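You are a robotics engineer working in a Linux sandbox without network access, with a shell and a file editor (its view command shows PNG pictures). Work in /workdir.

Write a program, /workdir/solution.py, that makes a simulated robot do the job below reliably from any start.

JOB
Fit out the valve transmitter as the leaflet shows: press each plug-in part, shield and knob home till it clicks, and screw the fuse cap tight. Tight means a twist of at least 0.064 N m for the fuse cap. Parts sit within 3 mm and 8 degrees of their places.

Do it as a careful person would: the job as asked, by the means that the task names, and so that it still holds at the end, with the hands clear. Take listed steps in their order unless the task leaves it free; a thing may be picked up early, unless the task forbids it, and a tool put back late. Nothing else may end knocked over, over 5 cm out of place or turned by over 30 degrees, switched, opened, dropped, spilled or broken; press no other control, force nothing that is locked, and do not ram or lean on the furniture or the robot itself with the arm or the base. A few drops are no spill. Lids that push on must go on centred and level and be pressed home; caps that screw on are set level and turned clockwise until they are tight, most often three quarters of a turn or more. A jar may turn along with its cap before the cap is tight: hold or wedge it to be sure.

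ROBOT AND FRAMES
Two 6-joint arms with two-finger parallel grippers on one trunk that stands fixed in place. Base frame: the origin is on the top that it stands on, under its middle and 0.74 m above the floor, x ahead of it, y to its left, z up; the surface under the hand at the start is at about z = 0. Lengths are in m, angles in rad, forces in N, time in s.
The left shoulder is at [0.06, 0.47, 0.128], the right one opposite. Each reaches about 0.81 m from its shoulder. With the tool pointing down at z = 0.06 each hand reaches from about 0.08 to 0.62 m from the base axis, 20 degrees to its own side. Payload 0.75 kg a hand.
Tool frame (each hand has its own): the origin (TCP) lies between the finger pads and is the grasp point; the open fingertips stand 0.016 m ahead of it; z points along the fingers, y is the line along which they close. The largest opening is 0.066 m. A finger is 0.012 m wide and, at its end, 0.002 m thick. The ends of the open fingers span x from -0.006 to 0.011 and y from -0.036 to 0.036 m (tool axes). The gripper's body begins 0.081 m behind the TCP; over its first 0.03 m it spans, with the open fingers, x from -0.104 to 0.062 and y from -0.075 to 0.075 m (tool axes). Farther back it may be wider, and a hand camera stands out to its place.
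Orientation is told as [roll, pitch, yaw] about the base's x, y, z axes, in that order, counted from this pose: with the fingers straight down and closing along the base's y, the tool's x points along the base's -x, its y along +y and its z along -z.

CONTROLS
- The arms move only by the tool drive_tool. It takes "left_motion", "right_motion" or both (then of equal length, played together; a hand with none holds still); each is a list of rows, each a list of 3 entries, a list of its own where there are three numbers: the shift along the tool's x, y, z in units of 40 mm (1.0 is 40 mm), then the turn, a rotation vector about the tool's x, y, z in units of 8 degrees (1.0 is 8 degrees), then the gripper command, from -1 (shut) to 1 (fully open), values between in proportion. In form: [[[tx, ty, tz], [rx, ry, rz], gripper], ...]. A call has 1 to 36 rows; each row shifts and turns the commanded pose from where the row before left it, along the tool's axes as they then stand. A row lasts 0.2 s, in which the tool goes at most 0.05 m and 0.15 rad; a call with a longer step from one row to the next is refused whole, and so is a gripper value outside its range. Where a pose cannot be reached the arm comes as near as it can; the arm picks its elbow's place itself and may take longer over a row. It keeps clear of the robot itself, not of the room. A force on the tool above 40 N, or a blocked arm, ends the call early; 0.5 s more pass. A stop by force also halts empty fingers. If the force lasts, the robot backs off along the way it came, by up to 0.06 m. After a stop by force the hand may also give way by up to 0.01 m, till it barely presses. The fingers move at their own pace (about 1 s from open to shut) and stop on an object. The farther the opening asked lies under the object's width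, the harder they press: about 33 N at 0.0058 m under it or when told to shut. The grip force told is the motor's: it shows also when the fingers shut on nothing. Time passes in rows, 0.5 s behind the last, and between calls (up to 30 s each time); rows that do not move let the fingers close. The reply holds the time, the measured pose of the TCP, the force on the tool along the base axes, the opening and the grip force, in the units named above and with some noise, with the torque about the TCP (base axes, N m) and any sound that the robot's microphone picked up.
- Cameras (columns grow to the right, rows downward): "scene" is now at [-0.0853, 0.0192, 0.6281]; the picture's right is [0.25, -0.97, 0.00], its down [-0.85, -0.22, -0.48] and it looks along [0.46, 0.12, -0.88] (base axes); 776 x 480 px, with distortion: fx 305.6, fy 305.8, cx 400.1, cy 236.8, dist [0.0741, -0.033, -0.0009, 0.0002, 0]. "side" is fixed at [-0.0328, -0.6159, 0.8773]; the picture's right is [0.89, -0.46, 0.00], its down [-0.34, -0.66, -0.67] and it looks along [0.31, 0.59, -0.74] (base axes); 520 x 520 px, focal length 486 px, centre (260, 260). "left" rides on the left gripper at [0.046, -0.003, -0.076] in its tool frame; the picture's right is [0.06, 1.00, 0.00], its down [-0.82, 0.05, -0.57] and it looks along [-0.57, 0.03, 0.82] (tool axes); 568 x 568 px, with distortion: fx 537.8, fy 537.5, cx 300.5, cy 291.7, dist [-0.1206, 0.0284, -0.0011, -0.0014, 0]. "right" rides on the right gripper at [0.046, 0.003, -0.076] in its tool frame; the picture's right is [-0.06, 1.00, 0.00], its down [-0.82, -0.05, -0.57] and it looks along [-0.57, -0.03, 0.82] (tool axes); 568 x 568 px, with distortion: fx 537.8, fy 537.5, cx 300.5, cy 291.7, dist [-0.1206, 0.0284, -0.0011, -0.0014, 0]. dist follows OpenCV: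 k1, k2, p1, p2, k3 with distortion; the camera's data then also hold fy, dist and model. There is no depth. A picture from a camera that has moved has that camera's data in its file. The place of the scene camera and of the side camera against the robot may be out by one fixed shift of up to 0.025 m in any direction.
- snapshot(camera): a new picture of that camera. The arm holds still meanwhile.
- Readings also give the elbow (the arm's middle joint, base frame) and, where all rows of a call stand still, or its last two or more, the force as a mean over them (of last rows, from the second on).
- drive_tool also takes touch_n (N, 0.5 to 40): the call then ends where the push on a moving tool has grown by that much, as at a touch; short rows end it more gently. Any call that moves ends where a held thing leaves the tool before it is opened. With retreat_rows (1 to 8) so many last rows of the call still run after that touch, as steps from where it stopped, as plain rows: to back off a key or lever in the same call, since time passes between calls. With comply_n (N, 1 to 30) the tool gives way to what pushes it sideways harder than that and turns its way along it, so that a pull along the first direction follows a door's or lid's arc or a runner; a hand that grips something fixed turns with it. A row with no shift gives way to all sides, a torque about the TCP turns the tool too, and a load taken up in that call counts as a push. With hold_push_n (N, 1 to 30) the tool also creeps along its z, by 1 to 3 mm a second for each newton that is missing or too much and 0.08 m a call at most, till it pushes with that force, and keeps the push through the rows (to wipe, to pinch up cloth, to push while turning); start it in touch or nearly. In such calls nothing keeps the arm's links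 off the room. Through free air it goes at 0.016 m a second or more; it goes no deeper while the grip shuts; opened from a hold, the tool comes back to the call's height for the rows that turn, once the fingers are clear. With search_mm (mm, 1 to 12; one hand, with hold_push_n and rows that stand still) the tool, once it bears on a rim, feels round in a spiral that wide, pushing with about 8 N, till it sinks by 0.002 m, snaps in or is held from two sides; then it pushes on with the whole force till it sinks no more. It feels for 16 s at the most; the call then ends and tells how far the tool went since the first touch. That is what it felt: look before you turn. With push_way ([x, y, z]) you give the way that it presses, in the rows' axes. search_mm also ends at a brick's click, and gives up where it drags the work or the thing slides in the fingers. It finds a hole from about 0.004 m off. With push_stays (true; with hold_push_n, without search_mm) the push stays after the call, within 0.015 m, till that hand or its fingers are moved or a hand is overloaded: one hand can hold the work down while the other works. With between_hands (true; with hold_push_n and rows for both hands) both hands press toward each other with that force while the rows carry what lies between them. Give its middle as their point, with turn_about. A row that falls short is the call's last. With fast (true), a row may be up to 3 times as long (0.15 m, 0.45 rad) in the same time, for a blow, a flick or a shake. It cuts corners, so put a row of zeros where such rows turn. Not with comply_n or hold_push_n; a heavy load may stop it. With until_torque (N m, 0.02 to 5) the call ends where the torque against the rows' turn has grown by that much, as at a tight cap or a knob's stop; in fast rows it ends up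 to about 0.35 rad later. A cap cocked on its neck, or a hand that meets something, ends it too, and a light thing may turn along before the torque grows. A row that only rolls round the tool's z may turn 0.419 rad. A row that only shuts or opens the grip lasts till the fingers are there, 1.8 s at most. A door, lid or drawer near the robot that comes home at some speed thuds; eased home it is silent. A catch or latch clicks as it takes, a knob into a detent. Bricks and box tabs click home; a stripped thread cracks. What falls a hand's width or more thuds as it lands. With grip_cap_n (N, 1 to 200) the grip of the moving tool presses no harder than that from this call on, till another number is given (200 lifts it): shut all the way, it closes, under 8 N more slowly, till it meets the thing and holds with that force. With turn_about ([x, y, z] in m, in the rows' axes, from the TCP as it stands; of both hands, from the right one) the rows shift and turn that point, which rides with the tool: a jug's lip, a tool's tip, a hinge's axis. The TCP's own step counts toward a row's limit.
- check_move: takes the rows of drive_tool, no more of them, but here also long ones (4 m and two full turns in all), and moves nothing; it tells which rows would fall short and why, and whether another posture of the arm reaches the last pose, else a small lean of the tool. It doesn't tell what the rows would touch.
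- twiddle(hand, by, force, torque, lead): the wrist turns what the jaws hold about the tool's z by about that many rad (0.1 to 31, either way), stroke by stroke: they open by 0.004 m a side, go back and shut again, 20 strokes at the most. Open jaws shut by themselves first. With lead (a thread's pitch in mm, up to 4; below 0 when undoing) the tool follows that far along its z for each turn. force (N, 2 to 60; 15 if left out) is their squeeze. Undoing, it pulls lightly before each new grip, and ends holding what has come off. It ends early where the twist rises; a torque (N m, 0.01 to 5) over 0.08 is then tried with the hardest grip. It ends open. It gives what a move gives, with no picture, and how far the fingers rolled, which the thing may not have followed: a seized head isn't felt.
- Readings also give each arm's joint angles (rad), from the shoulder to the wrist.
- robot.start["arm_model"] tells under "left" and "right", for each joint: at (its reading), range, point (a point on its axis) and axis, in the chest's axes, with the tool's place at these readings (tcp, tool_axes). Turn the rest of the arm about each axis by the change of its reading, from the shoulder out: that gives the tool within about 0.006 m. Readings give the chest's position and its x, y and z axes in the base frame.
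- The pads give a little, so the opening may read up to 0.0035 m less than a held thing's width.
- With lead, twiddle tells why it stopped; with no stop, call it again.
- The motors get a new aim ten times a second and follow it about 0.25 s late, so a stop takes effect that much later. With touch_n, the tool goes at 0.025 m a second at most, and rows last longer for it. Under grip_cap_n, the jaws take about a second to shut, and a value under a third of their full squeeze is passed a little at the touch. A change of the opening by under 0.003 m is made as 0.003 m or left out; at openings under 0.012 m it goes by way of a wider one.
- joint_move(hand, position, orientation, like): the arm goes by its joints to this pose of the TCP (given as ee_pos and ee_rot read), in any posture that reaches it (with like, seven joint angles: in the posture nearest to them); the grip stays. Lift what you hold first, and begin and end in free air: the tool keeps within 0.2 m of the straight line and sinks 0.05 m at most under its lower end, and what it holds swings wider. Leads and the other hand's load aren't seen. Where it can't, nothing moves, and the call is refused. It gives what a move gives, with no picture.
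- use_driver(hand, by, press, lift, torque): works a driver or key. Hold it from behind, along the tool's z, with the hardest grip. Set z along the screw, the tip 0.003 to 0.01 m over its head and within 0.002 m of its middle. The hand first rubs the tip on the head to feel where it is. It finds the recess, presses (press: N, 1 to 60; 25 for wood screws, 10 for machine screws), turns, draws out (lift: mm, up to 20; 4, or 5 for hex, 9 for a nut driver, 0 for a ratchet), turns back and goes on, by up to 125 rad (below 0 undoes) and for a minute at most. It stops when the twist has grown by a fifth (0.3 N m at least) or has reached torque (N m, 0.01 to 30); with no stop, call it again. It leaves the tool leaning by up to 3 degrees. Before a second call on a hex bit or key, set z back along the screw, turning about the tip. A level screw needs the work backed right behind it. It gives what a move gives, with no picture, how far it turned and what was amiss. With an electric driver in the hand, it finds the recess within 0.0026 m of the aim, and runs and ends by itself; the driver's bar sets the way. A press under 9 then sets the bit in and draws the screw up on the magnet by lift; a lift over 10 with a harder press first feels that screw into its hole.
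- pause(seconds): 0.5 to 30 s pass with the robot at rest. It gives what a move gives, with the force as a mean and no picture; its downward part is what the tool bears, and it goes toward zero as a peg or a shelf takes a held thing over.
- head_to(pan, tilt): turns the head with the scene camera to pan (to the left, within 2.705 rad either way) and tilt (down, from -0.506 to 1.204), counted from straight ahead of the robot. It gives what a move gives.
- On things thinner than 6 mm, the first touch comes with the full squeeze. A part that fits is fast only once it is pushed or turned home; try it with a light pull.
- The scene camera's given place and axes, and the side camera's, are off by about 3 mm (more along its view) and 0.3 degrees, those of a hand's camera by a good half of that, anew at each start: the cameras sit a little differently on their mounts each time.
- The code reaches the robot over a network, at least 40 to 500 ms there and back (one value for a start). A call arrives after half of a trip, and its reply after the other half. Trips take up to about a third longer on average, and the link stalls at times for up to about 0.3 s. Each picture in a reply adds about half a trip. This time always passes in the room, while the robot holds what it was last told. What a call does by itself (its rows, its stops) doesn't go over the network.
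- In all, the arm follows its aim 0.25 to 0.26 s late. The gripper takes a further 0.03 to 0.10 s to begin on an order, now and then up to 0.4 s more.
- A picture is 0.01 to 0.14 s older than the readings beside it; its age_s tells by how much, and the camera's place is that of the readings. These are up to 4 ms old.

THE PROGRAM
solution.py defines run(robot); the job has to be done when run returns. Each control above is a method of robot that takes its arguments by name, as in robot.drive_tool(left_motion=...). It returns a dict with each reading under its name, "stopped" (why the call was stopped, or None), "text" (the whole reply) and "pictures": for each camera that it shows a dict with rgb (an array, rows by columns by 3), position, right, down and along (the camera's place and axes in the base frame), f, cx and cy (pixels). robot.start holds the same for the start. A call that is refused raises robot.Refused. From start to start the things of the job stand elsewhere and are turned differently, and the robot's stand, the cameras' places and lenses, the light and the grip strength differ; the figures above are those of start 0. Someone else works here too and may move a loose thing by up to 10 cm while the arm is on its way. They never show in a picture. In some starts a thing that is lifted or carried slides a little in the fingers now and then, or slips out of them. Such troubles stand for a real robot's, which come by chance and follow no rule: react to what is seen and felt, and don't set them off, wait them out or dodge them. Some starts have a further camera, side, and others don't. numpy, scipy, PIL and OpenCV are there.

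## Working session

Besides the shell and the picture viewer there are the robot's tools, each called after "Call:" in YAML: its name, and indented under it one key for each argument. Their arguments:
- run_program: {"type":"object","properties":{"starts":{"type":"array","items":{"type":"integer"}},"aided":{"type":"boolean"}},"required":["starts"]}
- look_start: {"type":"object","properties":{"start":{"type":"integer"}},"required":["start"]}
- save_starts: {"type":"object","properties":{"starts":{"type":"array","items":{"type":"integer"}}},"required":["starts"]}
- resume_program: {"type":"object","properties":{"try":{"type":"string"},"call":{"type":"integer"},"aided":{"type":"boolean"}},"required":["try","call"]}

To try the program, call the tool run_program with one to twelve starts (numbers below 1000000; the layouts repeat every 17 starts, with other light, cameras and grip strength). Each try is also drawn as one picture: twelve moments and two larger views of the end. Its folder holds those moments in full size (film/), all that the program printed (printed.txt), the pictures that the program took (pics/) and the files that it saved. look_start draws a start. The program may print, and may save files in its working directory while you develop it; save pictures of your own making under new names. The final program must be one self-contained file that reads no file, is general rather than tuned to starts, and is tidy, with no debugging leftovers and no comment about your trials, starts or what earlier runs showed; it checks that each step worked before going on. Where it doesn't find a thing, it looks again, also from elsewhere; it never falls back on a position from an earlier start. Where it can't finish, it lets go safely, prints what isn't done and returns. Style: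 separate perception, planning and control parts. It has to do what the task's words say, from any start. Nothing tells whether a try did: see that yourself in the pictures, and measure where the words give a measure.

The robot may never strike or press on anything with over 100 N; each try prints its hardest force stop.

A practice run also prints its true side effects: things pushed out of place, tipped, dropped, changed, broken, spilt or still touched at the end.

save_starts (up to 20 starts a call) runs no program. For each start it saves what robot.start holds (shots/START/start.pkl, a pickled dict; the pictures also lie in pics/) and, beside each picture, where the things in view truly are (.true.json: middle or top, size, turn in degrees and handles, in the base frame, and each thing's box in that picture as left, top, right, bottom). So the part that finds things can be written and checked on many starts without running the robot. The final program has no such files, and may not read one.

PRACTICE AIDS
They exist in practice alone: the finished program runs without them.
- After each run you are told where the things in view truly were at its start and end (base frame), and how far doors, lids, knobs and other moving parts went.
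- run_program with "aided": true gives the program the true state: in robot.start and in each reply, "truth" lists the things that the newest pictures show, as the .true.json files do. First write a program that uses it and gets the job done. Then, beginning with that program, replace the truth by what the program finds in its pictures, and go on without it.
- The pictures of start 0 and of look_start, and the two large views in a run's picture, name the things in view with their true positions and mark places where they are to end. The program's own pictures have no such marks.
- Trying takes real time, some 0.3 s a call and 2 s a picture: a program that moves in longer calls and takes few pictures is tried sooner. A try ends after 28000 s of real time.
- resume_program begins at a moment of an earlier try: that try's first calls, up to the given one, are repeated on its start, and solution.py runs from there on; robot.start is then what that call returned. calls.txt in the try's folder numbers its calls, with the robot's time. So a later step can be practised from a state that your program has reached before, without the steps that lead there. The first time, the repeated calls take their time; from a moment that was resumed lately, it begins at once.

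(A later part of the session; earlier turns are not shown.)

```bash
cd /workdir; cat src/a_geometry.py src/b_robot.py
```

```text
"""Fits out the valve transmitter with both arms.

Parts of the program: geometry, descriptions of the robot and of the things,
perception, planning, control, and the job that ties them together.
Lengths are in metres and angles in radians, except in tables marked as mm.
"""
import itertools
from dataclasses import dataclass, field

import cv2
import numpy as np
from scipy.optimize import least_squares, linear_sum_assignment
from scipy.spatial.transform import Rotation

MM = 0.001
DEG = np.pi / 180
X, Y, Z = range(3)
UP = np.array([0.0, 0.0, 1.0])


# ======================================================================
# Geometry: poses are 4 x 4 matrices, and may be stacked
# ======================================================================

def shift(x=0.0, y=0.0, z=0.0):
    x, y, z = np.broadcast_arrays(x, y, z)
    pose = np.tile(np.eye(4), x.shape + (1, 1))
    pose[..., 0, 3], pose[..., 1, 3], pose[..., 2, 3] = x, y, z
    return pose


def spin(axis, angle):
    angle = np.asarray(angle, float)
    i, j = (axis + 1) % 3, (axis + 2) % 3
    pose = np.tile(np.eye(4), angle.shape + (1, 1))
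    pose[..., i, i] = pose[..., j, j] = np.cos(angle)
    pose[..., j, i] = np.sin(angle)
    pose[..., i, j] = -np.sin(angle)
    return pose


def make_pose(axes, place):
    pose = np.eye(4)
    pose[:3, :3], pose[:3, 3] = axes, place
    return pose


def inverse(pose):
    result = np.zeros_like(pose)
    result[..., :3, :3] = np.swapaxes(pose[..., :3, :3], -1, -2)
    result[..., :3, 3:] = -result[..., :3, :3] @ pose[..., :3, 3:]
    result[..., 3, 3] = 1
    return result


def move_points(pose, points):
    """Points (n, 3) carried by a pose, or by each pose of a stack."""
    return points @ np.swapaxes(pose[..., :3, :3], -1, -2) + pose[..., None, :3, 3]


def from_vector(vector):
    """The pose for a shift and a rotation vector, six numbers in all."""
    return make_pose(cv2.Rodrigues(np.array(vector[3:], float))[0], vector[:3])


def to_vector(pose):
    return np.r_[pose[:3, 3], Rotation.from_matrix(pose[:3, :3]).as_rotvec()]


def unit(vector):
    return vector / (np.linalg.norm(vector, axis=-1, keepdims=True) + 1e-12)


def angle_between(a, b):
    return np.arctan2(np.linalg.norm(np.cross(a, b)), np.dot(a, b))


def aligned(pose, axis, direction, about=None):
    """The pose turned the shortest way until one of its axes lies along a direction."""
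    about = pose[:3, 3] if about is None else about
    turn = unit(np.cross(pose[:3, axis], direction)) * angle_between(pose[:3, axis], direction)
    return shift(*about) @ from_vector(np.r_[0, 0, 0, turn]) @ shift(*-about) @ pose


def blend(start, end, share):
    """The pose a share of the straight way from start to end."""
    return start @ from_vector(share * to_vector(inverse(start) @ end))


class Solid:
    """A box, or a cylinder round its own z axis, that the arms keep clear of."""

    def __init__(self, pose, half, is_round=False):
        self.pose, self.half, self.is_round = pose, np.array(half, float), is_round
        self.extent = np.abs(pose[:3, :3]) @ self.half

    @classmethod
    def box(cls, frame, xs, ys, zs):
        bounds = np.array([xs, ys, zs])
        return cls(frame @ shift(*bounds.mean(1)), np.abs(bounds[:, 1] - bounds[:, 0]) / 2)

    @classmethod
    def post(cls, frame, radius, bottom, top):
        return cls(frame @ shift(z=(bottom + top) / 2), (radius, radius, (top - bottom) / 2), True)

    def distance(self, points):
        """Signed distance of points from the surface."""
        local = np.abs((points - self.pose[:3, 3]) @ self.pose[:3, :3])
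        if self.is_round:
            beyond = np.stack([np.hypot(local[..., 0], local[..., 1]), local[..., 2]], -1) - self.half[1:]
        else:
            beyond = local - self.half
        return np.linalg.norm(np.maximum(beyond, 0), axis=-1) + np.minimum(beyond.max(-1), 0)


# ======================================================================
# The robot: kinematics and outline
# ======================================================================

SIDES = ("left", "right")
OTHER_SIDE = {"left": "right", "right": "left"}
SHOULDER = {"left": np.array([0.06, 0.47, 0.128]), "right": np.array([0.06, -0.47, 0.128])}
JOINT_SIGN = {"left": np.array([-1.0, 1, 1, -1, 1, -1]), "right": np.ones(6)}
ELBOW = (0.05955, 0.0, 0.3)
FOREARM = 0.3
HAND = 0.1997
FULL_OPENING = 0.066
FINGERS_DOWN = np.diag([-1.0, 1.0, -1.0, 1.0])
# The wrist is only ever bent one way, so that no path crosses its straight posture.
JOINT_RANGE = {
    "left": np.array([(-1.335, -1.3, 0.3, -3.0, 0.25, -3.0), (1.1, 1.18, 2.95, 3.0, 2.17, 3.0)]),
    "right": np.array([(-1.1, -1.3, 0.3, -3.0, 0.25, -3.0), (1.335, 1.18, 2.95, 3.0, 2.17, 3.0)])}


class Kinematics:
    """An arm's links; `seating` is how its base is shifted and tilted from where it should be."""

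    def __init__(self, side, seating=np.eye(4)):
        self.side = side
        self.base = shift(*SHOULDER[side]) @ seating

    def links(self, q):
        """Poses of the upper arm, the forearm and the tool at joint angles q (..., 6)."""
        upper = self.base @ spin(Z, q[..., 0]) @ spin(Y, q[..., 1])
        fore = upper @ shift(*ELBOW) @ spin(Y, q[..., 2] - np.pi / 2)
        wrist = fore @ shift(x=FOREARM) @ spin(X, q[..., 3]) @ spin(Y, q[..., 4]) @ spin(X, q[..., 5])
        return upper, fore, wrist @ shift(x=HAND) @ spin(Y, np.pi / 2)

    def tool(self, q):
        return self.links(q)[2]

    def joints(self, tool):
        """Joint angles for tool poses; nan where the wrist is out of reach."""
        tool = inverse(self.base) @ tool
        wrist = tool[..., :3, 3] - HAND * tool[..., :3, Z]
        out = np.hypot(wrist[..., X], wrist[..., Y])
        span = np.hypot(out, wrist[..., Z])
        upper, slant = np.hypot(ELBOW[X], ELBOW[Z]), np.arctan2(ELBOW[X], ELBOW[Z])
        with np.errstate(invalid="ignore", divide="ignore"):
            at_shoulder = np.arccos((upper ** 2 + span ** 2 - FOREARM ** 2) / (2 * upper * span))
            at_elbow = np.arccos((upper ** 2 + FOREARM ** 2 - span ** 2) / (2 * upper * FOREARM))
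            waist = np.arctan2(wrist[..., Y], wrist[..., X])
            shoulder = np.pi / 2 - np.arctan2(wrist[..., Z], out) - at_shoulder - slant
            elbow = np.pi - at_elbow + slant
            rest = inverse(spin(Z, waist) @ spin(Y, shoulder + elbow - np.pi / 2)) @ tool @ spin(Y, -np.pi / 2)
            return np.stack([waist, shoulder, elbow, np.arctan2(rest[..., 1, 0], -rest[..., 2, 0]),
                             np.arccos(np.clip(rest[..., 0, 0], -1, 1)),
                             np.arctan2(rest[..., 0, 1], rest[..., 0, 2])], -1)

    def axes(self, q):
        """Direction of each joint's axis, and a point on it."""
        upper, fore, tool = self.links(q)
        wrist = (fore @ shift(x=FOREARM))[:3, 3]
        pitch = (fore @ spin(X, q[3]))[:3, Y]
        axes = np.array([self.base[:3, Z], upper[:3, Y], fore[:3, Y], fore[:3, X], pitch, tool[:3, Z]])
        return axes, np.array([upper[:3, 3], upper[:3, 3], fore[:3, 3], wrist, wrist, wrist])

    def jacobian(self, q, point):
        """Shift of a point on the tool, and the tool's turn, per radian of each joint."""
        axes, origins = self.axes(q)
        return np.c_[np.cross(axes, point - origins), axes].T

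    def gravity_torque(self, q):
        upper, fore, tool = self.links(q)
        axes, origins = self.axes(q)
        links = ((0.79, upper @ (0.02, 0, 0.2, 1), 2), (0.85, fore @ (0.2, 0, 0, 1), 3),
                 (0.75, tool @ (-0.008, 0, -0.105, 1), 6))
        torque = np.zeros(6)
        for mass, centre, carriers in links:
            moments = np.cross(centre[:3] - origins, -9.81 * mass * UP)
            torque[:carriers] += (moments * axes).sum(1)[:carriers]
        return torque


NOMINAL = {side: Kinematics(side) for side in SIDES}


def ball_row(start, end, count, radius):
    return np.c_[np.linspace(start, end, count), np.full(count, radius)]


# A finger's cross-sections in the tool frame (mm): z, least x, most x, thickness.
FINGER = np.array([(16, -6, 11, 2), (12, -6, 11.5, 3.8), (8, -6, 12, 5.5), (4, -6.5, 12.5, 7.3), (0, -7, 13, 9),
                   (-5, -9.5, 14, 11), (-11, -12, 15, 14), (-20, -17, 17, 18), (-30, -22, 22, 22),
                   (-41, -28, 27, 26), (-55, -30, 30, 27), (-70, -30, 30, 27)]) * MM
# Balls (x, y, z, radius) that cover the links, with the clearance they are to keep.
UPPER_ARM_BALLS = ball_row((0, 0, 0.11), (0, 0, 0.29), 5, 0.052)
FOREARM_BALLS = np.r_[ball_row((0, 0, 0), (0.06, 0, 0), 2, 0.06), ball_row((0.11, 0, 0), (0.3, 0, 0), 6, 0.047)]
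GRIPPER_BALLS = np.concatenate([
    ball_row((-0.014, -0.066, -0.087), (-0.014, 0.066, -0.087), 8, 0.019),
    ball_row((0.012, -0.066, -0.087), (0.012, 0.066, -0.087), 8, 0.019),
    ball_row((0.054, 0, -0.085), (0.03, 0, -0.1), 2, 0.02),
    ball_row((-0.093, -0.012, -0.106), (-0.093, 0.012, -0.106), 2, 0.022),
    ball_row((-0.082, 0, -0.124), (-0.05, 0, -0.122), 2, 0.034),
    ball_row((-0.01, 0, -0.12), (0, 0, -0.17), 3, 0.04)])


def finger_balls(opening):
    rows = []
    for z, least, most, thickness in FINGER:
        radius = thickness / 2
        for sign in (-1, 1):
            y = sign * (opening / 2 + radius)
            ends = (least + radius, y, min(z, 0.015)), (most - radius, y, min(z, 0.015))
            rows.append(ball_row(*ends, 3, radius))
    return np.concatenate(rows)


def base_solids(side):
    foot = shift(*SHOULDER[side][:2])
    return [Solid.post(foot, 0.115, 0, 0.035), Solid.post(foot, 0.093, 0, 0.18)]


POLE_SOLIDS = [Solid.post(shift(), 0.06, 0, 0.05), Solid.post(shift(), 0.04, 0, 0.8)]
```

```bash
cd /workdir; cat src/c_outline.py src/d_chassis.py src/e_parts.py
```

```text
# ======================================================================
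# Outlines: the edges that a thing shows to a camera (built in mm)
# ======================================================================

def shares(count):
    return (np.arange(count) + 1) / (count + 1)


class Outline:
    """Sample points on sharp edges, round flanks and bevels, and the bodies that hide them."""

    def __init__(self):
        self.edges = np.zeros((0, 6))
        self.flanks = np.zeros((0, 5))
        self.bevels = np.zeros((0, 13))
        self.tubes = np.zeros((0, 6))
        self.boxes = np.zeros((0, 2, 3))

    def circle(self, x, y, z, radius, count=24):
        angle = (np.arange(count) + 0.5) * 2 * np.pi / count
        c, s, zero = np.cos(angle), np.sin(angle), np.zeros(count)
        self.edges = np.r_[self.edges, np.c_[np.c_[x + radius * c, y + radius * s, z + zero] * MM, -s, c, zero]]

    def line(self, start, end, count):
        run = np.subtract(end, start)
        points = (start + shares(count)[:, None] * run) * MM
        self.edges = np.r_[self.edges, np.c_[points, np.tile(unit(run), (count, 1))]]

    def rectangle(self, x, y, z, half_x, half_y, spacing=4):
        for sign in (-1, 1):
            self.line((x - half_x, y + sign * half_y, z), (x + half_x, y + sign * half_y, z), int(2 * half_x / spacing))
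            self.line((x + sign * half_x, y - half_y, z), (x + sign * half_x, y + half_y, z), int(2 * half_y / spacing))

    def flank(self, x, y, lower, upper, count):
        """The side of a cone between two (radius, height) pairs."""
        (r0, z0), (r1, z1) = lower, upper
        rows = [np.r_[np.array([x, y, z0 + t * (z1 - z0), r0 + t * (r1 - r0)]) * MM, (r1 - r0) / (z1 - z0)]
                for t in shares(count)]
        self.flanks = np.r_[self.flanks, rows]

    def tube(self, x, y, bottom, top, inner, outer):
        self.tubes = np.r_[self.tubes, [np.array([x, y, bottom, top, inner, outer]) * MM]]

    def box(self, low, high):
        self.boxes = np.r_[self.boxes, [np.array([low, high]) * MM]]

    def block(self, low, high, radius, spacing):
        """A box with rounded edges."""
        low, high, axes, rows = np.array(low, float), np.array(high, float), np.eye(3), []
        self.box(low + 0.3 * radius, high - 0.3 * radius)
        for k, a, b in itertools.product(range(3), (-1, 1), (-1, 1)):
            first, second = a * axes[(k + 1) % 3], b * axes[(k + 2) % 3]
            for t in shares(int((high[k] - low[k]) / spacing)):
                point = (low + high) / 2 + (first + second) * ((high - low) / 2 - radius)
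                point[k] = low[k] + t * (high[k] - low[k])
                rows.append(np.r_[point * MM, axes[k], first, second, radius * MM])
        self.bevels = np.r_[self.bevels, rows]

    def seen_from(self, eye):
        """Points and directions of the edges that are in sight from a place in the thing's frame."""
        points, directions = [self.edges[:, :3]], [self.edges[:, 3:]]
        x, y, z, radius, slope = self.flanks.T
        grazing = (radius + slope * (eye[Z] - z)) / (np.hypot(eye[X] - x, eye[Y] - y) + 1e-9)
        for sign in (-1, 1):
            angle = np.arctan2(eye[Y] - y, eye[X] - x) + sign * np.arccos(np.clip(grazing, -1, 1))
            c, s, shows = np.cos(angle), np.sin(angle), np.abs(grazing) < 1
            points.append(np.c_[x + radius * c, y + radius * s, z][shows])
            directions.append(np.c_[slope * c, slope * s, np.ones(len(c))][shows])
        centre, along, first, second, radius = np.split(self.bevels, [3, 6, 9, 12], axis=1)
        normal = unit(np.cross(along, eye - centre))
        normal *= np.sign((normal * (first + second)).sum(1))[:, None]
        shows = ((normal * first).sum(1) > 0) & ((normal * second).sum(1) > 0)
        points = np.concatenate(points + [(centre + radius * normal)[shows]])
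        directions = np.concatenate(directions + [along[shows]])
        shows = ~self.hides(points, eye)
        return points[shows], directions[shows]

    def hides(self, points, eye, slack=0.15 * MM):
        """Which points lie behind this thing; a negative slack counts near misses too."""
        ray = eye - points
        ray[np.abs(ray) < 1e-9] = 1e-9
        hidden = np.zeros(len(points), bool)
        if len(self.tubes):
            x, y, bottom, top, inner, outer = self.tubes.T
            px, py, pz = points[:, :1] - x, points[:, 1:2] - y, points[:, 2:]
            dx, dy, dz = ray[:, :1], ray[:, 1:2], ray[:, 2:]
            a, b = (bottom + slack - pz) / dz, (top - slack - pz) / dz
            enter, leave = np.maximum(np.minimum(a, b), 0), np.minimum(np.maximum(a, b), 1)
            nearest = np.clip(-(px * dx + py * dy) / (dx * dx + dy * dy), enter, leave)
            least, at_entry, at_exit = (np.hypot(px + t * dx, py + t * dy) for t in (nearest, enter, leave))
            in_wall = (least < outer - slack) & (np.maximum(at_entry, at_exit) > inner + slack)
            hidden |= ((leave > enter) & in_wall).any(1)
        if len(self.boxes):
            a = (self.boxes[:, 0] + slack - points[:, None]) / ray[:, None]
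            b = (self.boxes[:, 1] - slack - points[:, None]) / ray[:, None]
            hidden |= (np.maximum(np.minimum(a, b).max(2), 0) < np.minimum(np.maximum(a, b).min(2), 1)).any(1)
        return hidden


# ======================================================================
# The transmitter, in mm: x to the back, y to the left, z up from its top
# ======================================================================

DECK_HEIGHT = 0.051
CHAMFER = 1.45
BODY = (-94.8, -149.9, -44.3), (94.8, 149.9, 0)
FOOTPRINT = (-94.8, -149.9, -50), BODY[1]
TRANSFORMER = (29.7, 63, -2), (74.8, 136.6, 60)
TRANSFORMER_BELLS = (18.3, 72.8, 10), (86.3, 126.8, 50)
# x, y, outer radius, inner radius, height
COIL_SOCKET = (56, -114, 18.85, 15.35, 17)
OUTPUT_SOCKETS = [(56, y, 20.55, 16.7, 19) for y in (18, -48)]
SMALL_SOCKETS = [(-6, y, 13.5, 10.85, 16) for y in (18, -40, -98)]
FUSE_HOLDER = (-12, 124, 8.9, 5.5, 21.9)
SHAFTS = [(-64, y, 3, 0, 15) for y in (-50, -112)]
ROUND_SOCKETS = [COIL_SOCKET, *OUTPUT_SOCKETS, *SMALL_SOCKETS, FUSE_HOLDER]
# x, y, inner half sizes along x and y, wall, height
RELAY_SOCKET = (-12, 72, 14.35, 14.35, 3.05, 12.8)
CRYSTAL_SOCKETS = {colour: (-62, y, 4.85, 9.85, 3.1, 10) for colour, y in (("red", 118), ("yellow", 68), ("blue", 18))}
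SQUARE_SOCKETS = [RELAY_SOCKET, *CRYSTAL_SOCKETS.values()]


def chassis_outline():
    outline = Outline()
    outline.block(*BODY, 3, 8)
    outline.block(*TRANSFORMER, 4.7, 5.5)
    outline.box(*TRANSFORMER_BELLS)
    for x, y, outer, inner, height in ROUND_SOCKETS:
        for z, radius in ((height, outer), (height - CHAMFER, inner), (0, outer), (0, inner)):
            outline.circle(x, y, z, radius, int(1.7 * outer))
        outline.flank(x, y, (outer, 0), (outer, height), 3)
        outline.tube(x, y, 0, height - CHAMFER, inner, outer)
        outline.tube(x, y, 0, height, inner + CHAMFER, outer)
    for x, y, half_x, half_y, wall, height in SQUARE_SOCKETS:
        for z, grown in ((height, wall), (height - CHAMFER, 0), (0, wall), (0, 0)):
            outline.rectangle(x, y, z, half_x + grown, half_y + grown)
        left, right, back, front = y + half_y + wall, y - half_y - wall, x + half_x + wall, x - half_x - wall
        for thickness, top in ((wall, height - CHAMFER), (wall - CHAMFER, height)):
            outline.box((front, right, 0), (front + thickness, left, top))
            outline.box((back - thickness, right, 0), (back, left, top))
            outline.box((front, right, 0), (back, right + thickness, top))
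            outline.box((front, left - thickness, 0), (back, left, top))
    for x, y, radius, _, height in SHAFTS:
        outline.circle(x, y, height, radius, 8)
        outline.flank(x, y, (radius, 3), (radius, height), 3)
        outline.tube(x, y, 0, height, 0, radius)
    return outline


CHASSIS_OUTLINE = chassis_outline()

# What stands round the transmitter, in the same frame: corners of boxes.
RACKS = [((-72, 180, -50), (72, 330, -28.5)), ((-87, -359.5, -50), (17, -179.5, -33))]
WALLS = [((-700, 610, -50), (700, 900, 900)), ((395, -900, -50), (700, 900, 900))]
TABLE = (-390, -600), (380, 600)
# The leaflet's frame lies at the middle of its lower edge, x up the sheet.
LEAFLET_SIZE = 300, 420
LEAFLET_LEAN = 60 * DEG


def box_solid(frame, corners):
    return Solid.box(frame, *np.transpose(corners) * MM)


def chassis_solids(chassis):
    boxes = [FOOTPRINT, TRANSFORMER, TRANSFORMER_BELLS, *RACKS, *WALLS]
    boxes += [((x - half_x - wall, y - half_y - wall, 0), (x + half_x + wall, y + half_y + wall, height))
              for x, y, half_x, half_y, wall, height in SQUARE_SOCKETS]
    posts = [Solid.post(chassis @ shift(x * MM, y * MM), outer * MM, 0, height * MM)
             for x, y, outer, _, height in ROUND_SOCKETS + SHAFTS]
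    return [box_solid(chassis, corners) for corners in boxes] + posts


def leaflet_solid(leaflet, margin=4):
    length, width = LEAFLET_SIZE
    return box_solid(leaflet, ((-10, -width / 2 - margin, -170), (length + margin, width / 2 + margin, margin)))


def screen_outline(boxes):
    outline = Outline()
    for corners in boxes:
        outline.box(*corners)
    return outline


def leaflet_outline():
    length, width = LEAFLET_SIZE
    outline = screen_outline([((1, 1 - width / 2, -170), (length - 1, width / 2 - 1, -1))])
    outline.rectangle(length / 2, 0, 0, length / 2, width / 2, 6)
    return outline


LEAFLET_OUTLINE = leaflet_outline()
BULK_OUTLINE = screen_outline([FOOTPRINT, TRANSFORMER, TRANSFORMER_BELLS, *RACKS])


# ======================================================================
# The parts, in mm: the origin at the middle of the foot, z up the part
# ======================================================================

def turned_outline(profile, circles, cores):
    """A round part from its profile of (radius, height) pairs, its circular edges and its opaque lengths."""
    outline = Outline()
    for lower, upper in zip(profile, profile[1:]):
        if upper[1] - lower[1] > 1.8:
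            outline.flank(0, 0, lower, upper, int(np.hypot(*np.subtract(upper, lower)) / 2.2) + 1)
    for radius, height in circles:
        outline.circle(0, 0, height, radius, int(2.4 * radius) + 4)
    for radius, bottom, top in cores:
        outline.tube(0, 0, bottom, top, 0, radius)
    return outline


def valve_outline(profile, circles, cores, plate):
    radius, bottom, top = plate
    outline = turned_outline(profile, circles, cores + [plate])
    outline.flank(0, 0, (radius, bottom + 2), (radius, top - 2), int((top - bottom) / 4))
    return outline


def can_outline(half_x, half_y, height, seam=None):
    outline = Outline()
    outline.block((-half_x, -half_y, 0), (half_x, half_y, height), 1.5, 1.8)
    if seam:
        outline.rectangle(0, 0, seam, half_x, half_y, 3)
    return outline


def marks_on(body, pins=(), pin_length=0, ring=None):
    """Details that show at one end of a part only: pins at (x, y) places, or a ring (radius, height)."""
    outline = Outline()
    outline.tubes, outline.boxes = body.tubes, body.boxes
    for x, y in pins:
        outline.line((x, y, -0.8), (x, y, -pin_length), 4)
    if ring:
        outline.circle(0, 0, ring[1], ring[0], 20)
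    return outline


def pin_ring(radius):
    return [(radius * np.cos(angle), radius * np.sin(angle)) for angle in np.arange(16) * np.pi / 8]


@dataclass
class Kind:
    """What a kind of part looks like and where it can be held."""
    name: str
    half: tuple         # half its size along x and y
    height: float
    pins: float
    is_round: bool
    lies: bool          # how it is usually found
    outline: Outline
    colours: list       # (from height, to height, colour)
    marks: Outline = None


# Colours as the logarithm of red to green, blue to green and brightness, against the table's; then the leeway of each.
ORANGE = (0.51, -0.41, -0.43), (0.14, 0.17, 0.4)
BROWN = (0.19, 0.02, -0.9), (0.1, 0.1, 0.35)
GLASS = (-0.09, 0.17, -0.42), (0.05, 0.06, 0.25)
SILVER = (-0.07, 0.18, 0.2), (0.05, 0.06, 0.5)
BLACK = (-0.06, 0.15, -1.0), (0.08, 0.09, 0.4)
GREEN = (-0.74, -0.32, -0.5), (0.35, 0.2, 0.35)
STEEL = (-0.05, 0.15, -0.1), (0.05, 0.08, 0.45)
MAROON = (0.76, 0.14, -0.42), (0.3, 0.1, 0.45)
CREAM = (-0.02, 0.02, 0.41), (0.05, 0.07, 0.35)
CRYSTAL_COLOURS = {"red": ((0.87, 0.12, -0.43), (0.35, 0.1, 0.45)), "yellow": ((0.1, -0.95, 0), (0.08, 0.45, 0.45)),
                   "blue": ((-0.41, 0.8, -0.3), (0.25, 0.3, 0.45))}


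def describe_kinds():
    coil = turned_outline([(15, 1.6), (15, 21), (15.7, 21), (15.7, 55), (15, 55), (15, 58.4)],
                          [(13.4, 0), (15, 1.6), (15, 58.4), (13.4, 60)], [(13.4, 0, 60), (15, 1.6, 58.4)])
    output = valve_outline([(16.4, 1.5), (16.4, 21.2), (15.7, 21.2), (18, 27.5), (18, 74), (12.9, 82.8), (6.3, 85.2),
                            (4.4, 85.2), (4.4, 95)], [(14.9, 0), (16.4, 1.5), (16.4, 21.2), (3.9, 95.2), (15.5, 31.6),
                                                      (15.5, 68.7)],
                           [(14.9, 0, 2), (16.4, 1.5, 21.2), (3.9, 85, 95.2)], (11.1, 31.6, 68.7))
    small = valve_outline([(10.5, 1.2), (10.5, 37.5), (5.4, 44.4), (2.1, 47.7)], [(9.3, 0), (9.1, 8.2), (9.1, 33.3)],
                          [(9.3, 0, 3)], (6.7, 8.2, 33.3))
    shield = turned_outline([(15.5, 0), (15.5, 59.5)], [(15.5, 0), (15.5, 59.5)], [(15.5, 0, 59.5)])
    cooler = turned_outline([(12.9, 1), (12.9, 18)], [(12.9, 18), (12.9, 1), (8, 18)], [(12.9, 0, 18)])
    fuse = turned_outline([(5, 1), (5, 37)], [(4.3, 38), (5, 28.4), (5, 9.6), (5, 1)], [(5, 1, 37), (4.3, 0, 38)])
    cap = turned_outline([(12.3, 0), (12.3, 20), (13.1, 20), (13.1, 31)], [(12.3, 0), (13.1, 31)],
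                         [(12.3, 0, 20), (13.1, 20, 31)])
    knob = turned_outline([(15.8, 0), (15.8, 2.3), (11.8, 2.3), (11.8, 21)], [(15.8, 0), (15.8, 2.3), (11.8, 21)],
                          [(15.8, 0, 2.3), (11.8, 0, 21)])
    relay, crystal = can_outline(14, 14, 37, 7), can_outline(4.5, 9.5, 24)
    crystal_pins = marks_on(crystal, [(0, side * y) for side in (-1, 1) for y in (5.5, 6.7)], 4)
    kinds = [
        Kind("coil", (15.8, 15.8), 60, 7, True, True, coil, [(4, 56, ORANGE)], marks_on(coil, pin_ring(9), 7)),
        Kind("output valve", (18, 18), 95.2, 9, True, True, output, [(4, 18, BROWN), (35, 65, GLASS)]),
        Kind("cooler", (12.9, 12.9), 18, 0, True, False, cooler, [(16, 18, SILVER)]),
        Kind("small valve", (10.5, 10.5), 47.7, 6.5, True, True, small, [(12, 30, GLASS)],
             marks_on(small, pin_ring(6), 6.5)),
        Kind("shield", (15.5, 15.5), 59.5, 0, True, True, shield, [(5, 55, BLACK)], marks_on(shield, ring=(5.6, 59.5))),
        Kind("relay", (14, 14), 37, 7, False, True, relay, [(1.5, 5.5, BLACK), (10, 34, GREEN)]),
        Kind("fuse", (5, 5), 38, 0, True, False, fuse, [(30, 37, STEEL)]),
        Kind("fuse cap", (13.1, 13.1), 31, 0, True, False, cap, [(20, 31, MAROON)]),
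        Kind("knob", (15.8, 15.8), 21, 0, True, False, knob, [(18, 21, CREAM)])]
    kinds += [Kind(name + " crystal", (4.5, 9.5), 24, 4, False, True, crystal, [(4, 20, colour)], crystal_pins)
              for name, colour in CRYSTAL_COLOURS.items()]
    return {kind.name: kind for kind in kinds}


KINDS = describe_kinds()
PART_COUNTS = {name: 1 for name in KINDS} | {"output valve": 2, "cooler": 2, "small valve": 3, "shield": 3, "knob": 2}


def resting_pose(kind, posture):
    """A part's pose on a table, with the middle of its footprint at the origin."""
    if posture == "standing":
        return np.eye(4)
    if posture == "upside down":
        return shift(z=kind.height * MM) @ spin(X, np.pi)
    if posture == "lying":
        return shift(-kind.height / 2 * MM, 0, kind.half[X] * MM) @ spin(Y, np.pi / 2)
    return shift(-kind.height / 2 * MM, 0, kind.half[Y] * MM) @ spin(Y, np.pi / 2) @ spin(Z, np.pi / 2)


def postures_of(kind):
    """The ways in which a part can rest on the table, the usual one first."""
    postures = ["lying", "standing"] if kind.lies else ["standing", "lying"]
    if not kind.name.endswith("valve") and kind.name != "fuse":
        postures.append("upside down")
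    return postures + ["on edge"] * (kind.half[X] != kind.half[Y])


def end_for_end(kind):
    """Swaps the foot and the top of a part in its own frame."""
    return shift(z=kind.height * MM) @ spin(X, np.pi)


def part_solid(kind, pose):
    bottom, top = -kind.pins * MM, kind.height * MM
    if kind.is_round:
        return Solid.post(pose, kind.half[X] * MM, bottom, top)
    return Solid.box(pose, *[(-half * MM, half * MM) for half in kind.half], (bottom, top))


def part_balls(kind, pose):
    """Balls that cover a part."""
    radius = (kind.half[X] if kind.is_round else np.hypot(*kind.half) * 0.9) * MM
    ends = np.array([(0, 0, -kind.pins * MM + 0.6 * radius), (0, 0, kind.height * MM - 0.6 * radius)])
    return ball_row(*move_points(pose, ends), int(kind.height * MM / radius) + 2, radius)


@dataclass(eq=False)
class Part:
    kind: Kind
    pose: np.ndarray
    posture: str
    score: float = 0.0

    @property
    def middle(self):
        return (self.pose @ (0, 0, self.kind.height / 2 * MM, 1))[:3]

    def solids(self):
        return [part_solid(self.kind, self.pose)]

    def overlaps(self, other):
        """Whether the two could not both be there."""
        spines = [move_points(p.pose, np.linspace(0.1, 0.9, 7)[:, None] * (0, 0, p.kind.height * MM)) for p in (self, other)]
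        depth = min(self.solids()[0].distance(spines[1]).min() - min(other.kind.half) * MM,
                    other.solids()[0].distance(spines[0]).min() - min(self.kind.half) * MM)
        return depth < -0.004


# Where the fingers may hold each kind: from height, to height, and the widths there along y and along x.
HOLDS = {"coil": (3, 58, (31, 31)), "output valve": (28, 73, (36, 36)), "cooler": (2, 18, (25.8, 25.8)),
         "small valve": (3, 37, (21, 21)), "shield": (2, 59, (31, 31)), "relay": (2, 36, (28, 28)),
         "fuse": (2, 37, (10, 10)), "fuse cap": (3, 31, (25.5, 25.5)), "knob": (5, 21, (23.5, 23.5))}
HOLDS |= {name + " crystal": (1, 23, (19, 9)) for name in CRYSTAL_COLOURS}


@dataclass(eq=False)
class Seat:
    """Where a part is to stand, in mm on the chassis: its foot, and the foot's height at the rim it has to pass."""
    kind: str
    x: float
    y: float
    z: float
    rim: float
    clear: float = 0        # the height of whatever the part has to be lowered over first
    clicks: bool = True

    @property
    def depth(self):
        return (self.rim - self.z) * MM

    @property
    def lift(self):
        """How far above the seat the part is free to move sideways."""
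        return (max(self.rim + KINDS[self.kind].pins, self.clear) - self.z) * MM

    def pose(self, chassis):
        return chassis @ shift(self.x * MM, self.y * MM, self.z * MM)


def leaflet_steps():
    """The seats in the order in which the leaflet fills them."""
    def inside(kind, socket, clicks=True):
        return Seat(kind, *socket[:2], KINDS[kind].pins - 1, socket[-1], clicks=clicks)

    seats = [inside("coil", COIL_SOCKET)] + [inside("output valve", socket) for socket in OUTPUT_SOCKETS]
    seats += [Seat("cooler", *socket[:2], 93.5, 103.3, clicks=False) for socket in OUTPUT_SOCKETS]
    seats += [inside("small valve", socket) for socket in SMALL_SOCKETS]
    seats += [Seat("shield", *socket[:2], -1, socket[-1], 54) for socket in SMALL_SOCKETS]
    seats += [inside("relay", RELAY_SOCKET), inside("fuse", FUSE_HOLDER, False)]
    seats += [Seat("fuse cap", *FUSE_HOLDER[:2], 12, FUSE_HOLDER[-1], 38, False)]
    seats += [inside(colour + " crystal", socket) for colour, socket in CRYSTAL_SOCKETS.items()]
    return seats + [Seat("knob", *shaft[:2], 4.6, shaft[-1]) for shaft in SHAFTS]
```

```bash
cd /workdir; cat src/f_vision.py src/h_calibration.py
```

```text
# ======================================================================
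# Perception: pictures, and fitting outlines to them
# ======================================================================

def camera_pose(data):
    axes = np.array([data["right"], data["down"], data["along"]]).T
    return make_pose(Rotation.from_matrix(axes).as_matrix(), data["position"])


class Picture:
    """One picture with its lens; `pose` is the best estimate of where the camera was."""

    def __init__(self, data, side=None, read_q=None, opening=None):
        self.side, self.read_q, self.opening = side, read_q, opening
        self.rgb = np.asarray(data["rgb"])
        self.pose = camera_pose(data)
        self.lens = np.array([[data["f"], 0, data["cx"]], [0, data.get("fy", data["f"]), data["cy"]], [0, 0, 1]])
        self.distortion = np.array(data.get("dist", np.zeros(5)), float)
        self.size = np.array(self.rgb.shape[1::-1])
        self.blocked = np.zeros(self.rgb.shape[:2], bool)
        self.table = np.zeros(3)
        self._tones = None

    @property
    def tones(self):
        """The colours on a scale on which noise is alike in light and shade."""
        if self._tones is None:
            self._tones = cv2.GaussianBlur(16 * np.sqrt(self.rgb.astype(np.float32) + 6), (0, 0), 0.8)
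        return self._tones

    def pixels(self, points):
        """Where points in the camera's frame show."""
        depth = np.maximum(points[..., Z], 1e-3)
        x, y = np.clip(points[..., X] / depth, -1.7, 1.7), np.clip(points[..., Y] / depth, -1.7, 1.7)
        k1, k2, p1, p2, k3 = self.distortion
        r = x * x + y * y
        gain = 1 + r * (k1 + r * (k2 + r * k3))
        bent = np.stack([x * gain + 2 * p1 * x * y + p2 * (r + 2 * x * x),
                         y * gain + 2 * p2 * x * y + p1 * (r + 2 * y * y)], -1)
        return bent * np.diag(self.lens)[:2] + self.lens[:2, 2]

    def project(self, points):
        """Where points in the base frame show."""
        return self.pixels((points - self.pose[:3, 3]) @ self.pose[:3, :3])

    def sharpness(self, pose):
        """Pixels to the millimetre on a thing, within the range over which edge searches scale with it."""
        return np.clip(self.lens[0, 0] * MM / np.linalg.norm(pose[:3, 3] - self.pose[:3, 3]) / 1.6, 1, 2)

    def shows(self, pixels, border=3):
        """Which pixels are in the picture and not behind the fingers."""
        inside = ((pixels > border) & (pixels < self.size - 1 - border)).all(-1)
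        index = np.clip(pixels, 0, self.size - 1).astype(int)
        return inside & ~self.blocked[index[..., 1], index[..., 0]]

    def block_fingers(self, mount, margin=1.2 * MM):
        mask = np.zeros(self.blocked.shape, np.uint8)
        for sign, pair in itertools.product((-1, 1), zip(FINGER, FINGER[1:])):
            corners = np.array([(x, sign * (self.opening / 2 + y), z + margin) for z, least, most, thickness in pair
                                for x in (least - margin, most + margin) for y in (-margin / 2, thickness + margin)])
            seen = move_points(inverse(mount), corners)
            straight = seen[:, :2] / np.maximum(seen[:, 2:], 0.004)
            rim = cv2.convexHull(straight.astype(np.float32))[:, 0]
            rim = np.clip(np.linspace(rim, np.roll(rim, -1, 0), 8, axis=1).reshape(-1, 2), -0.8, 0.8)
            cv2.fillPoly(mask, [self.pixels(np.c_[rim, np.ones(len(rim))]).round().astype(np.int32)], 1)
        self.blocked = mask > 0


def screened(points, eye, screens, margin=0.5 * MM):
    """Which points are hidden from the eye by the screens, which are (outline, pose) pairs."""
    hidden = np.zeros(len(points), bool)
    for outline, pose in screens:
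        into = inverse(pose)
        hidden |= outline.hides(move_points(into, points), into[:3, :3] @ eye + into[:3, 3], -margin)
    return hidden


def edge_samples(picture, outline, pose, screens=()):
    """The visible edge points of a thing: in its own frame, as pixels, and their direction there."""
    eye = inverse(pose) @ picture.pose[:, 3]
    points, directions = outline.seen_from(eye[:3])
    world = move_points(pose, points)
    pixels = picture.project(world)
    shows = picture.shows(pixels) & ((world - picture.pose[:3, 3]) @ picture.pose[:3, Z] > 0.02)
    shows[shows] = ~screened(world[shows], picture.pose[:3, 3], screens)
    ahead = picture.project(move_points(pose, points[shows] + 1e-4 * directions[shows]))
    return points[shows], pixels[shows], unit(ahead - pixels[shows])


def sample_image(image, pixels):
    pixels = pixels.astype(np.float32)
    return cv2.remap(image, pixels[..., 0], pixels[..., 1], cv2.INTER_LINEAR, borderMode=cv2.BORDER_REPLICATE)


class EdgeMatch:
    """The edges in a picture that lie near those of an outline, and how they pull on its pose."""

    def __init__(self, picture, outline, pose, width, screens=()):
        points, pixels, tangents = edge_samples(picture, outline, pose, screens)
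        self.width, self.count = width, len(points)
        if not self.count:
            return
        normals = np.c_[-tangents[:, 1], tangents[:, 0]]
        reach = int(3 * width + 2)
        across = pixels[:, None] + np.arange(-reach - 1, reach + 2)[:, None] * normals[:, None]
        profile = sum(sample_image(picture.tones, across + k * tangents[:, None]) for k in (-1.5, 0, 1.5)) / 3
        slope = np.linalg.norm(profile[:, 2:] - profile[:, :-2], axis=2) / 3.46
        before, here, after = slope[:, :-2], slope[:, 1:-1], slope[:, 2:]
        peak = (here > before) & (here >= after) & (here > 1)
        nudge = 0.5 * (before - after) / np.minimum(before - 2 * here + after, -1e-6)
        self.offsets = np.arange(-reach + 1, reach) + np.where(peak, nudge, 0)
        self.strengths = np.where(peak, here / (here + 4), 0)
        view = inverse(picture.pose) @ pose
        seen = move_points(view, points)
        pull = np.c_[normals, -(normals * seen[:, :2]).sum(1) / seen[:, Z]] * picture.lens[0, 0] / seen[:, 2:]
        pull = pull @ view[:3, :3]
        self.jacobian = np.c_[pull, np.cross(points, pull)]

    def equations(self, change):
        """Information matrix and vector for a change of pose, and the share of edges that then agree."""
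        misses = self.offsets - (self.jacobian @ change)[:, None]
        votes = self.strengths * np.exp(-0.5 * (misses / self.width) ** 2)
        total = votes.sum(1)
        trust = total / (total + 0.08)
        weighted = self.jacobian.T * trust / (2 * self.width) ** 2
        return weighted @ self.jacobian, weighted @ ((votes * self.offsets).sum(1) / (total + 1e-9)), trust.mean()


@dataclass
class Fit:
    pose: np.ndarray
    agreement: float
    count: int
    information: np.ndarray


def fit_outline(picture, outline, guess, spread, widths=(3, 2, 1.5, 1, 0.8), screens=()):
    """Fits a thing's pose to one picture; spread is how far the guess may be off, in the thing's frame."""
    prior = np.diag(np.asarray(spread, float) ** -2)
    pose = guess
    for width in widths:
        match = EdgeMatch(picture, outline, pose, width, screens)
        if match.count < 8:
            return Fit(guess, 0.0, 0, np.zeros((6, 6)))
        drift, change = to_vector(inverse(guess) @ pose), np.zeros(6)
        for _ in range(5):
            matrix, vector, agreement = match.equations(change)
            change = np.linalg.solve(matrix + prior, vector - prior @ drift)
        pose = pose @ from_vector(change)
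    return Fit(pose, agreement, match.count, matrix)


def oriented_edges(tones):
    """For each of eight directions, how much edge runs that way at each pixel."""
    gx, gy = cv2.Sobel(tones, -1, 1, 0) / 8, cv2.Sobel(tones, -1, 0, 1) / 8
    xx, xy, yy = (gx * gx).sum(2), (gx * gy).sum(2), (gy * gy).sum(2)
    maps = []
    for angle in np.arange(8) * np.pi / 8:
        c, s = np.float32(np.cos(angle)), np.float32(np.sin(angle))
        across = np.maximum(c * c * yy - 2 * c * s * xy + s * s * xx, 0)
        edge = np.maximum(np.sqrt(across) - 1.5 * np.sqrt(np.maximum(xx + yy - across, 0)), 0)
        maps.append(cv2.GaussianBlur(edge / (edge + 8), (0, 0), 0.8))
    return np.array(maps)


def edge_maps(picture, scale):
    """The oriented edges of the shrunk picture."""
    tones = cv2.resize(picture.tones, None, fx=1 / scale, fy=1 / scale, interpolation=cv2.INTER_AREA)
    blocked = cv2.resize(picture.blocked.astype(np.uint8), tones.shape[1::-1]) > 0
    return np.where(blocked, np.float32(0.15), oriented_edges(tones))


def direction_bins(tangents):
    return np.round(np.arctan2(tangents[..., 1], tangents[..., 0]) / np.pi * 8).astype(int) % 8


def search_outline(picture, outline, guesses, reach):
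    """Slides the outline over the picture, up to reach pixels from each guess; gives the best pose."""
    half = reach // 2
    maps = np.pad(edge_maps(picture, 2), ((0, 0), (half, half), (half, half)), constant_values=0.15)
    best = (-1, None)
    for guess in guesses:
        points, pixels, tangents = edge_samples(picture, outline, guess)
        if len(points) < 20:
            continue
        cells = np.round(pixels / 2 - 0.25).astype(int)
        score = sum(maps[k, y:y + 2 * half + 1, x:x + 2 * half + 1]
                    for (x, y), k in zip(cells, direction_bins(tangents))) / len(points)
        if score.max() > best[0]:
            slide = 2 * (np.array(np.unravel_index(score.argmax(), score.shape))[::-1] - half)
            best = (score.max(), (guess, points, pixels + slide))
    if best[1] is None:
        return guesses[0]
    guess, points, pixels = best[1]
    seen = move_points(inverse(picture.pose) @ guess, points)
    _, turn, move = cv2.solvePnP(seen, pixels, picture.lens, picture.distortion, np.zeros(3), np.zeros(3), True)
    return picture.pose @ from_vector(np.r_[move.ravel(), turn.ravel()]) @ inverse(picture.pose) @ guess


# ======================================================================
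# Perception: where the hands and their cameras really are
# ======================================================================

OFFSET_SPREAD = np.array([0.015, 0.01, 0.01, 0.04, 0.04, 0.04])
SEATING_SPREAD = np.array([0.003] * 3 + [0.008] * 2)
MOUNT_SPREAD = np.array([0.002] * 3 + [0.004] * 3)
CHASSIS_SPREAD = np.array([0.03, 0.03, 0.05])
READING_SPREAD = np.array([0.0003] * 3 + [0.0013] * 3)


def adjoint(pose):
    """Carries a small motion, shift then turn, from a pose's own frame into the outer one."""
    axes = pose[:3, :3]
    return np.block([[axes, np.cross(pose[:3, 3], axes.T).T], [np.zeros((3, 3)), axes]])


class Calibration:
    """The chassis pose, joint offsets, camera mounts and arm seatings that best explain views of the chassis."""

    def __init__(self, mounts, chassis):
        self.given_mounts, self.first_chassis = mounts, chassis
        self.spread = np.r_[CHASSIS_SPREAD, np.tile(np.r_[OFFSET_SPREAD, MOUNT_SPREAD, SEATING_SPREAD], 2)]
        self.sightings = []
        self.adopt(np.zeros(len(self.spread)))

    def adopt(self, numbers):
        self.numbers = numbers
        self.chassis = self.first_chassis @ shift(*numbers[:2]) @ spin(Z, numbers[2])
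        arms = dict(zip(SIDES, numbers[3:].reshape(2, -1)))
        self.offsets = {side: arms[side][:6] for side in SIDES}
        self.mounts = {side: self.given_mounts[side] @ from_vector(arms[side][6:12]) for side in SIDES}
        self.kinematics = {side: Kinematics(side, from_vector(np.r_[arms[side][12:], 0])) for side in SIDES}

    def camera(self, side, read_q):
        return self.kinematics[side].tool(read_q + self.offsets[side]) @ self.mounts[side]

    def place(self, picture):
        picture.pose = self.camera(picture.side, picture.read_q)
        picture.block_fingers(self.mounts[picture.side])

    def misfits(self, numbers):
        self.adopt(numbers)
        rows = []
        for side in SIDES:
            own = [sighting for sighting in self.sightings if sighting[0] == side]
            if own:
                read_q, unview, whitener = (np.array(column) for column in list(zip(*own))[1:])
                error = inverse(self.camera(side, read_q)) @ self.chassis @ unview
                vectors = np.c_[error[:, :3, 3], Rotation.from_matrix(error[:, :3, :3]).as_rotvec()]
                rows.append((whitener @ vectors[..., None]).ravel())
        return np.concatenate(rows + [numbers / self.spread])

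    def sight(self, picture, fit):
        """Keeps a fit of the chassis if it is sound."""
        if fit.count < 120 or fit.agreement < 0.55:
            return
        view = inverse(picture.pose) @ fit.pose
        carry = adjoint(view)
        scatter = carry @ np.linalg.inv(fit.information + np.eye(6)) @ carry.T + np.diag(READING_SPREAD ** 2)
        whitener = np.linalg.inv(np.linalg.cholesky(scatter))
        self.sightings.append((picture.side, picture.read_q, inverse(view), whitener))

    def solve(self):
        for loss, scale in (("soft_l1", 3), ("cauchy", 3)):
            self.adopt(least_squares(self.misfits, self.numbers, x_scale=self.spread, loss=loss, f_scale=scale).x)

    def learn(self, pictures):
        """Calibrates from scratch; gives, for each arm, how many views agree with the result."""
        for rough in (True, False):
            self.sightings = []
            for picture in pictures:
                self.place(picture)
                guess = self.chassis
                if len(edge_samples(picture, CHASSIS_OUTLINE, guess)[0]) < (300 if rough else 120):
                    continue
                if rough:
                    changes = shift(z=np.array([-0.012, 0, 0.012]))[:, None] @ spin(Z, np.linspace(-0.08, 0.08, 5))
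                    guesses = picture.pose @ changes.reshape(-1, 4, 4) @ inverse(picture.pose) @ guess
                    guess = search_outline(picture, CHASSIS_OUTLINE, guesses, 110)
                widths = (4, 3, 2, 1.5, 1, 0.8) if rough else (2, 1.5, 1, 0.8, 0.7)
                self.sight(picture, fit_outline(picture, CHASSIS_OUTLINE, guess, [0.01] * 3 + [0.05] * 3, widths))
            self.solve()
        for picture in pictures:
            self.place(picture)
        sides = sorted((sighting[0] for sighting in self.sightings), key=SIDES.index)
        errors = np.linalg.norm(self.misfits(self.numbers)[:6 * len(sides)].reshape(-1, 6), axis=1)
        return {side: sum(s == side and error < 7 for s, error in zip(sides, errors)) for side in SIDES}


def find_chassis(picture):
    """The chassis in a picture of the head's camera, as a pose level on the table; None if it is not seen."""
    guesses = [shift(0.33, 0.015, DECK_HEIGHT + rise) @ spin(Z, turn)
               for rise in (-0.03, 0, 0.03) for turn in np.linspace(-0.2, 0.2, 9)]
    guess = search_outline(picture, CHASSIS_OUTLINE, guesses, 90)
    fit = fit_outline(picture, CHASSIS_OUTLINE, guess, [0.02] * 6)
    if fit.agreement < 0.55:
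        return None
    return shift(fit.pose[X, 3], fit.pose[Y, 3], DECK_HEIGHT) @ spin(Z, np.arctan2(fit.pose[Y, X], fit.pose[X, X]))


def anchor_head_picture(picture, chassis):
    """Corrects the head camera's place by where it sees the chassis."""
    guesses = shift(z=np.array([-0.025, 0, 0.025])) @ chassis
    guess = search_outline(picture, CHASSIS_OUTLINE, guesses, 50)
    fit = fit_outline(picture, CHASSIS_OUTLINE, guess, [0.02] * 3 + [0.006] * 3)
    if fit.agreement > 0.5:
        picture.pose = chassis @ inverse(fit.pose) @ picture.pose


def find_leaflet(picture, chassis):
    """The leaflet's pose from a picture of the head's camera; None if it is not seen."""
    maps = edge_maps(picture, 2)
    best = (0, None)
    slides = shift(*np.meshgrid(np.arange(-0.06, 0.061, 0.004), np.arange(-0.16, 0.161, 0.004))).reshape(-1, 4, 4)
    for turn, lean in itertools.product(np.arange(-10, 11, 1.5) * DEG, LEAFLET_LEAN + np.array([-4, 0, 4]) * DEG):
        guess = chassis @ shift(0.2, 0, 0.005 - DECK_HEIGHT) @ spin(Z, turn) @ spin(Y, -lean)
        points, _, tangents = edge_samples(picture, LEAFLET_OUTLINE, guess)
        pixels = picture.project(move_points(slides @ guess, points))
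        cells = (np.clip(pixels, 0, picture.size - 2) / 2).astype(int)
        score = (maps[direction_bins(tangents), cells[..., 1], cells[..., 0]] * picture.shows(pixels)).mean(1)
        if score.max() > best[0]:
            best = (score.max(), slides[score.argmax()] @ guess)
    if best[1] is None:
        return None
    fit = fit_outline(picture, LEAFLET_OUTLINE, best[1], [0.002, 0.005, 0.003, 0.02, 0.02, 0.01], (2, 1.5, 1))
    return fit.pose if fit.agreement > 0.6 else None
```

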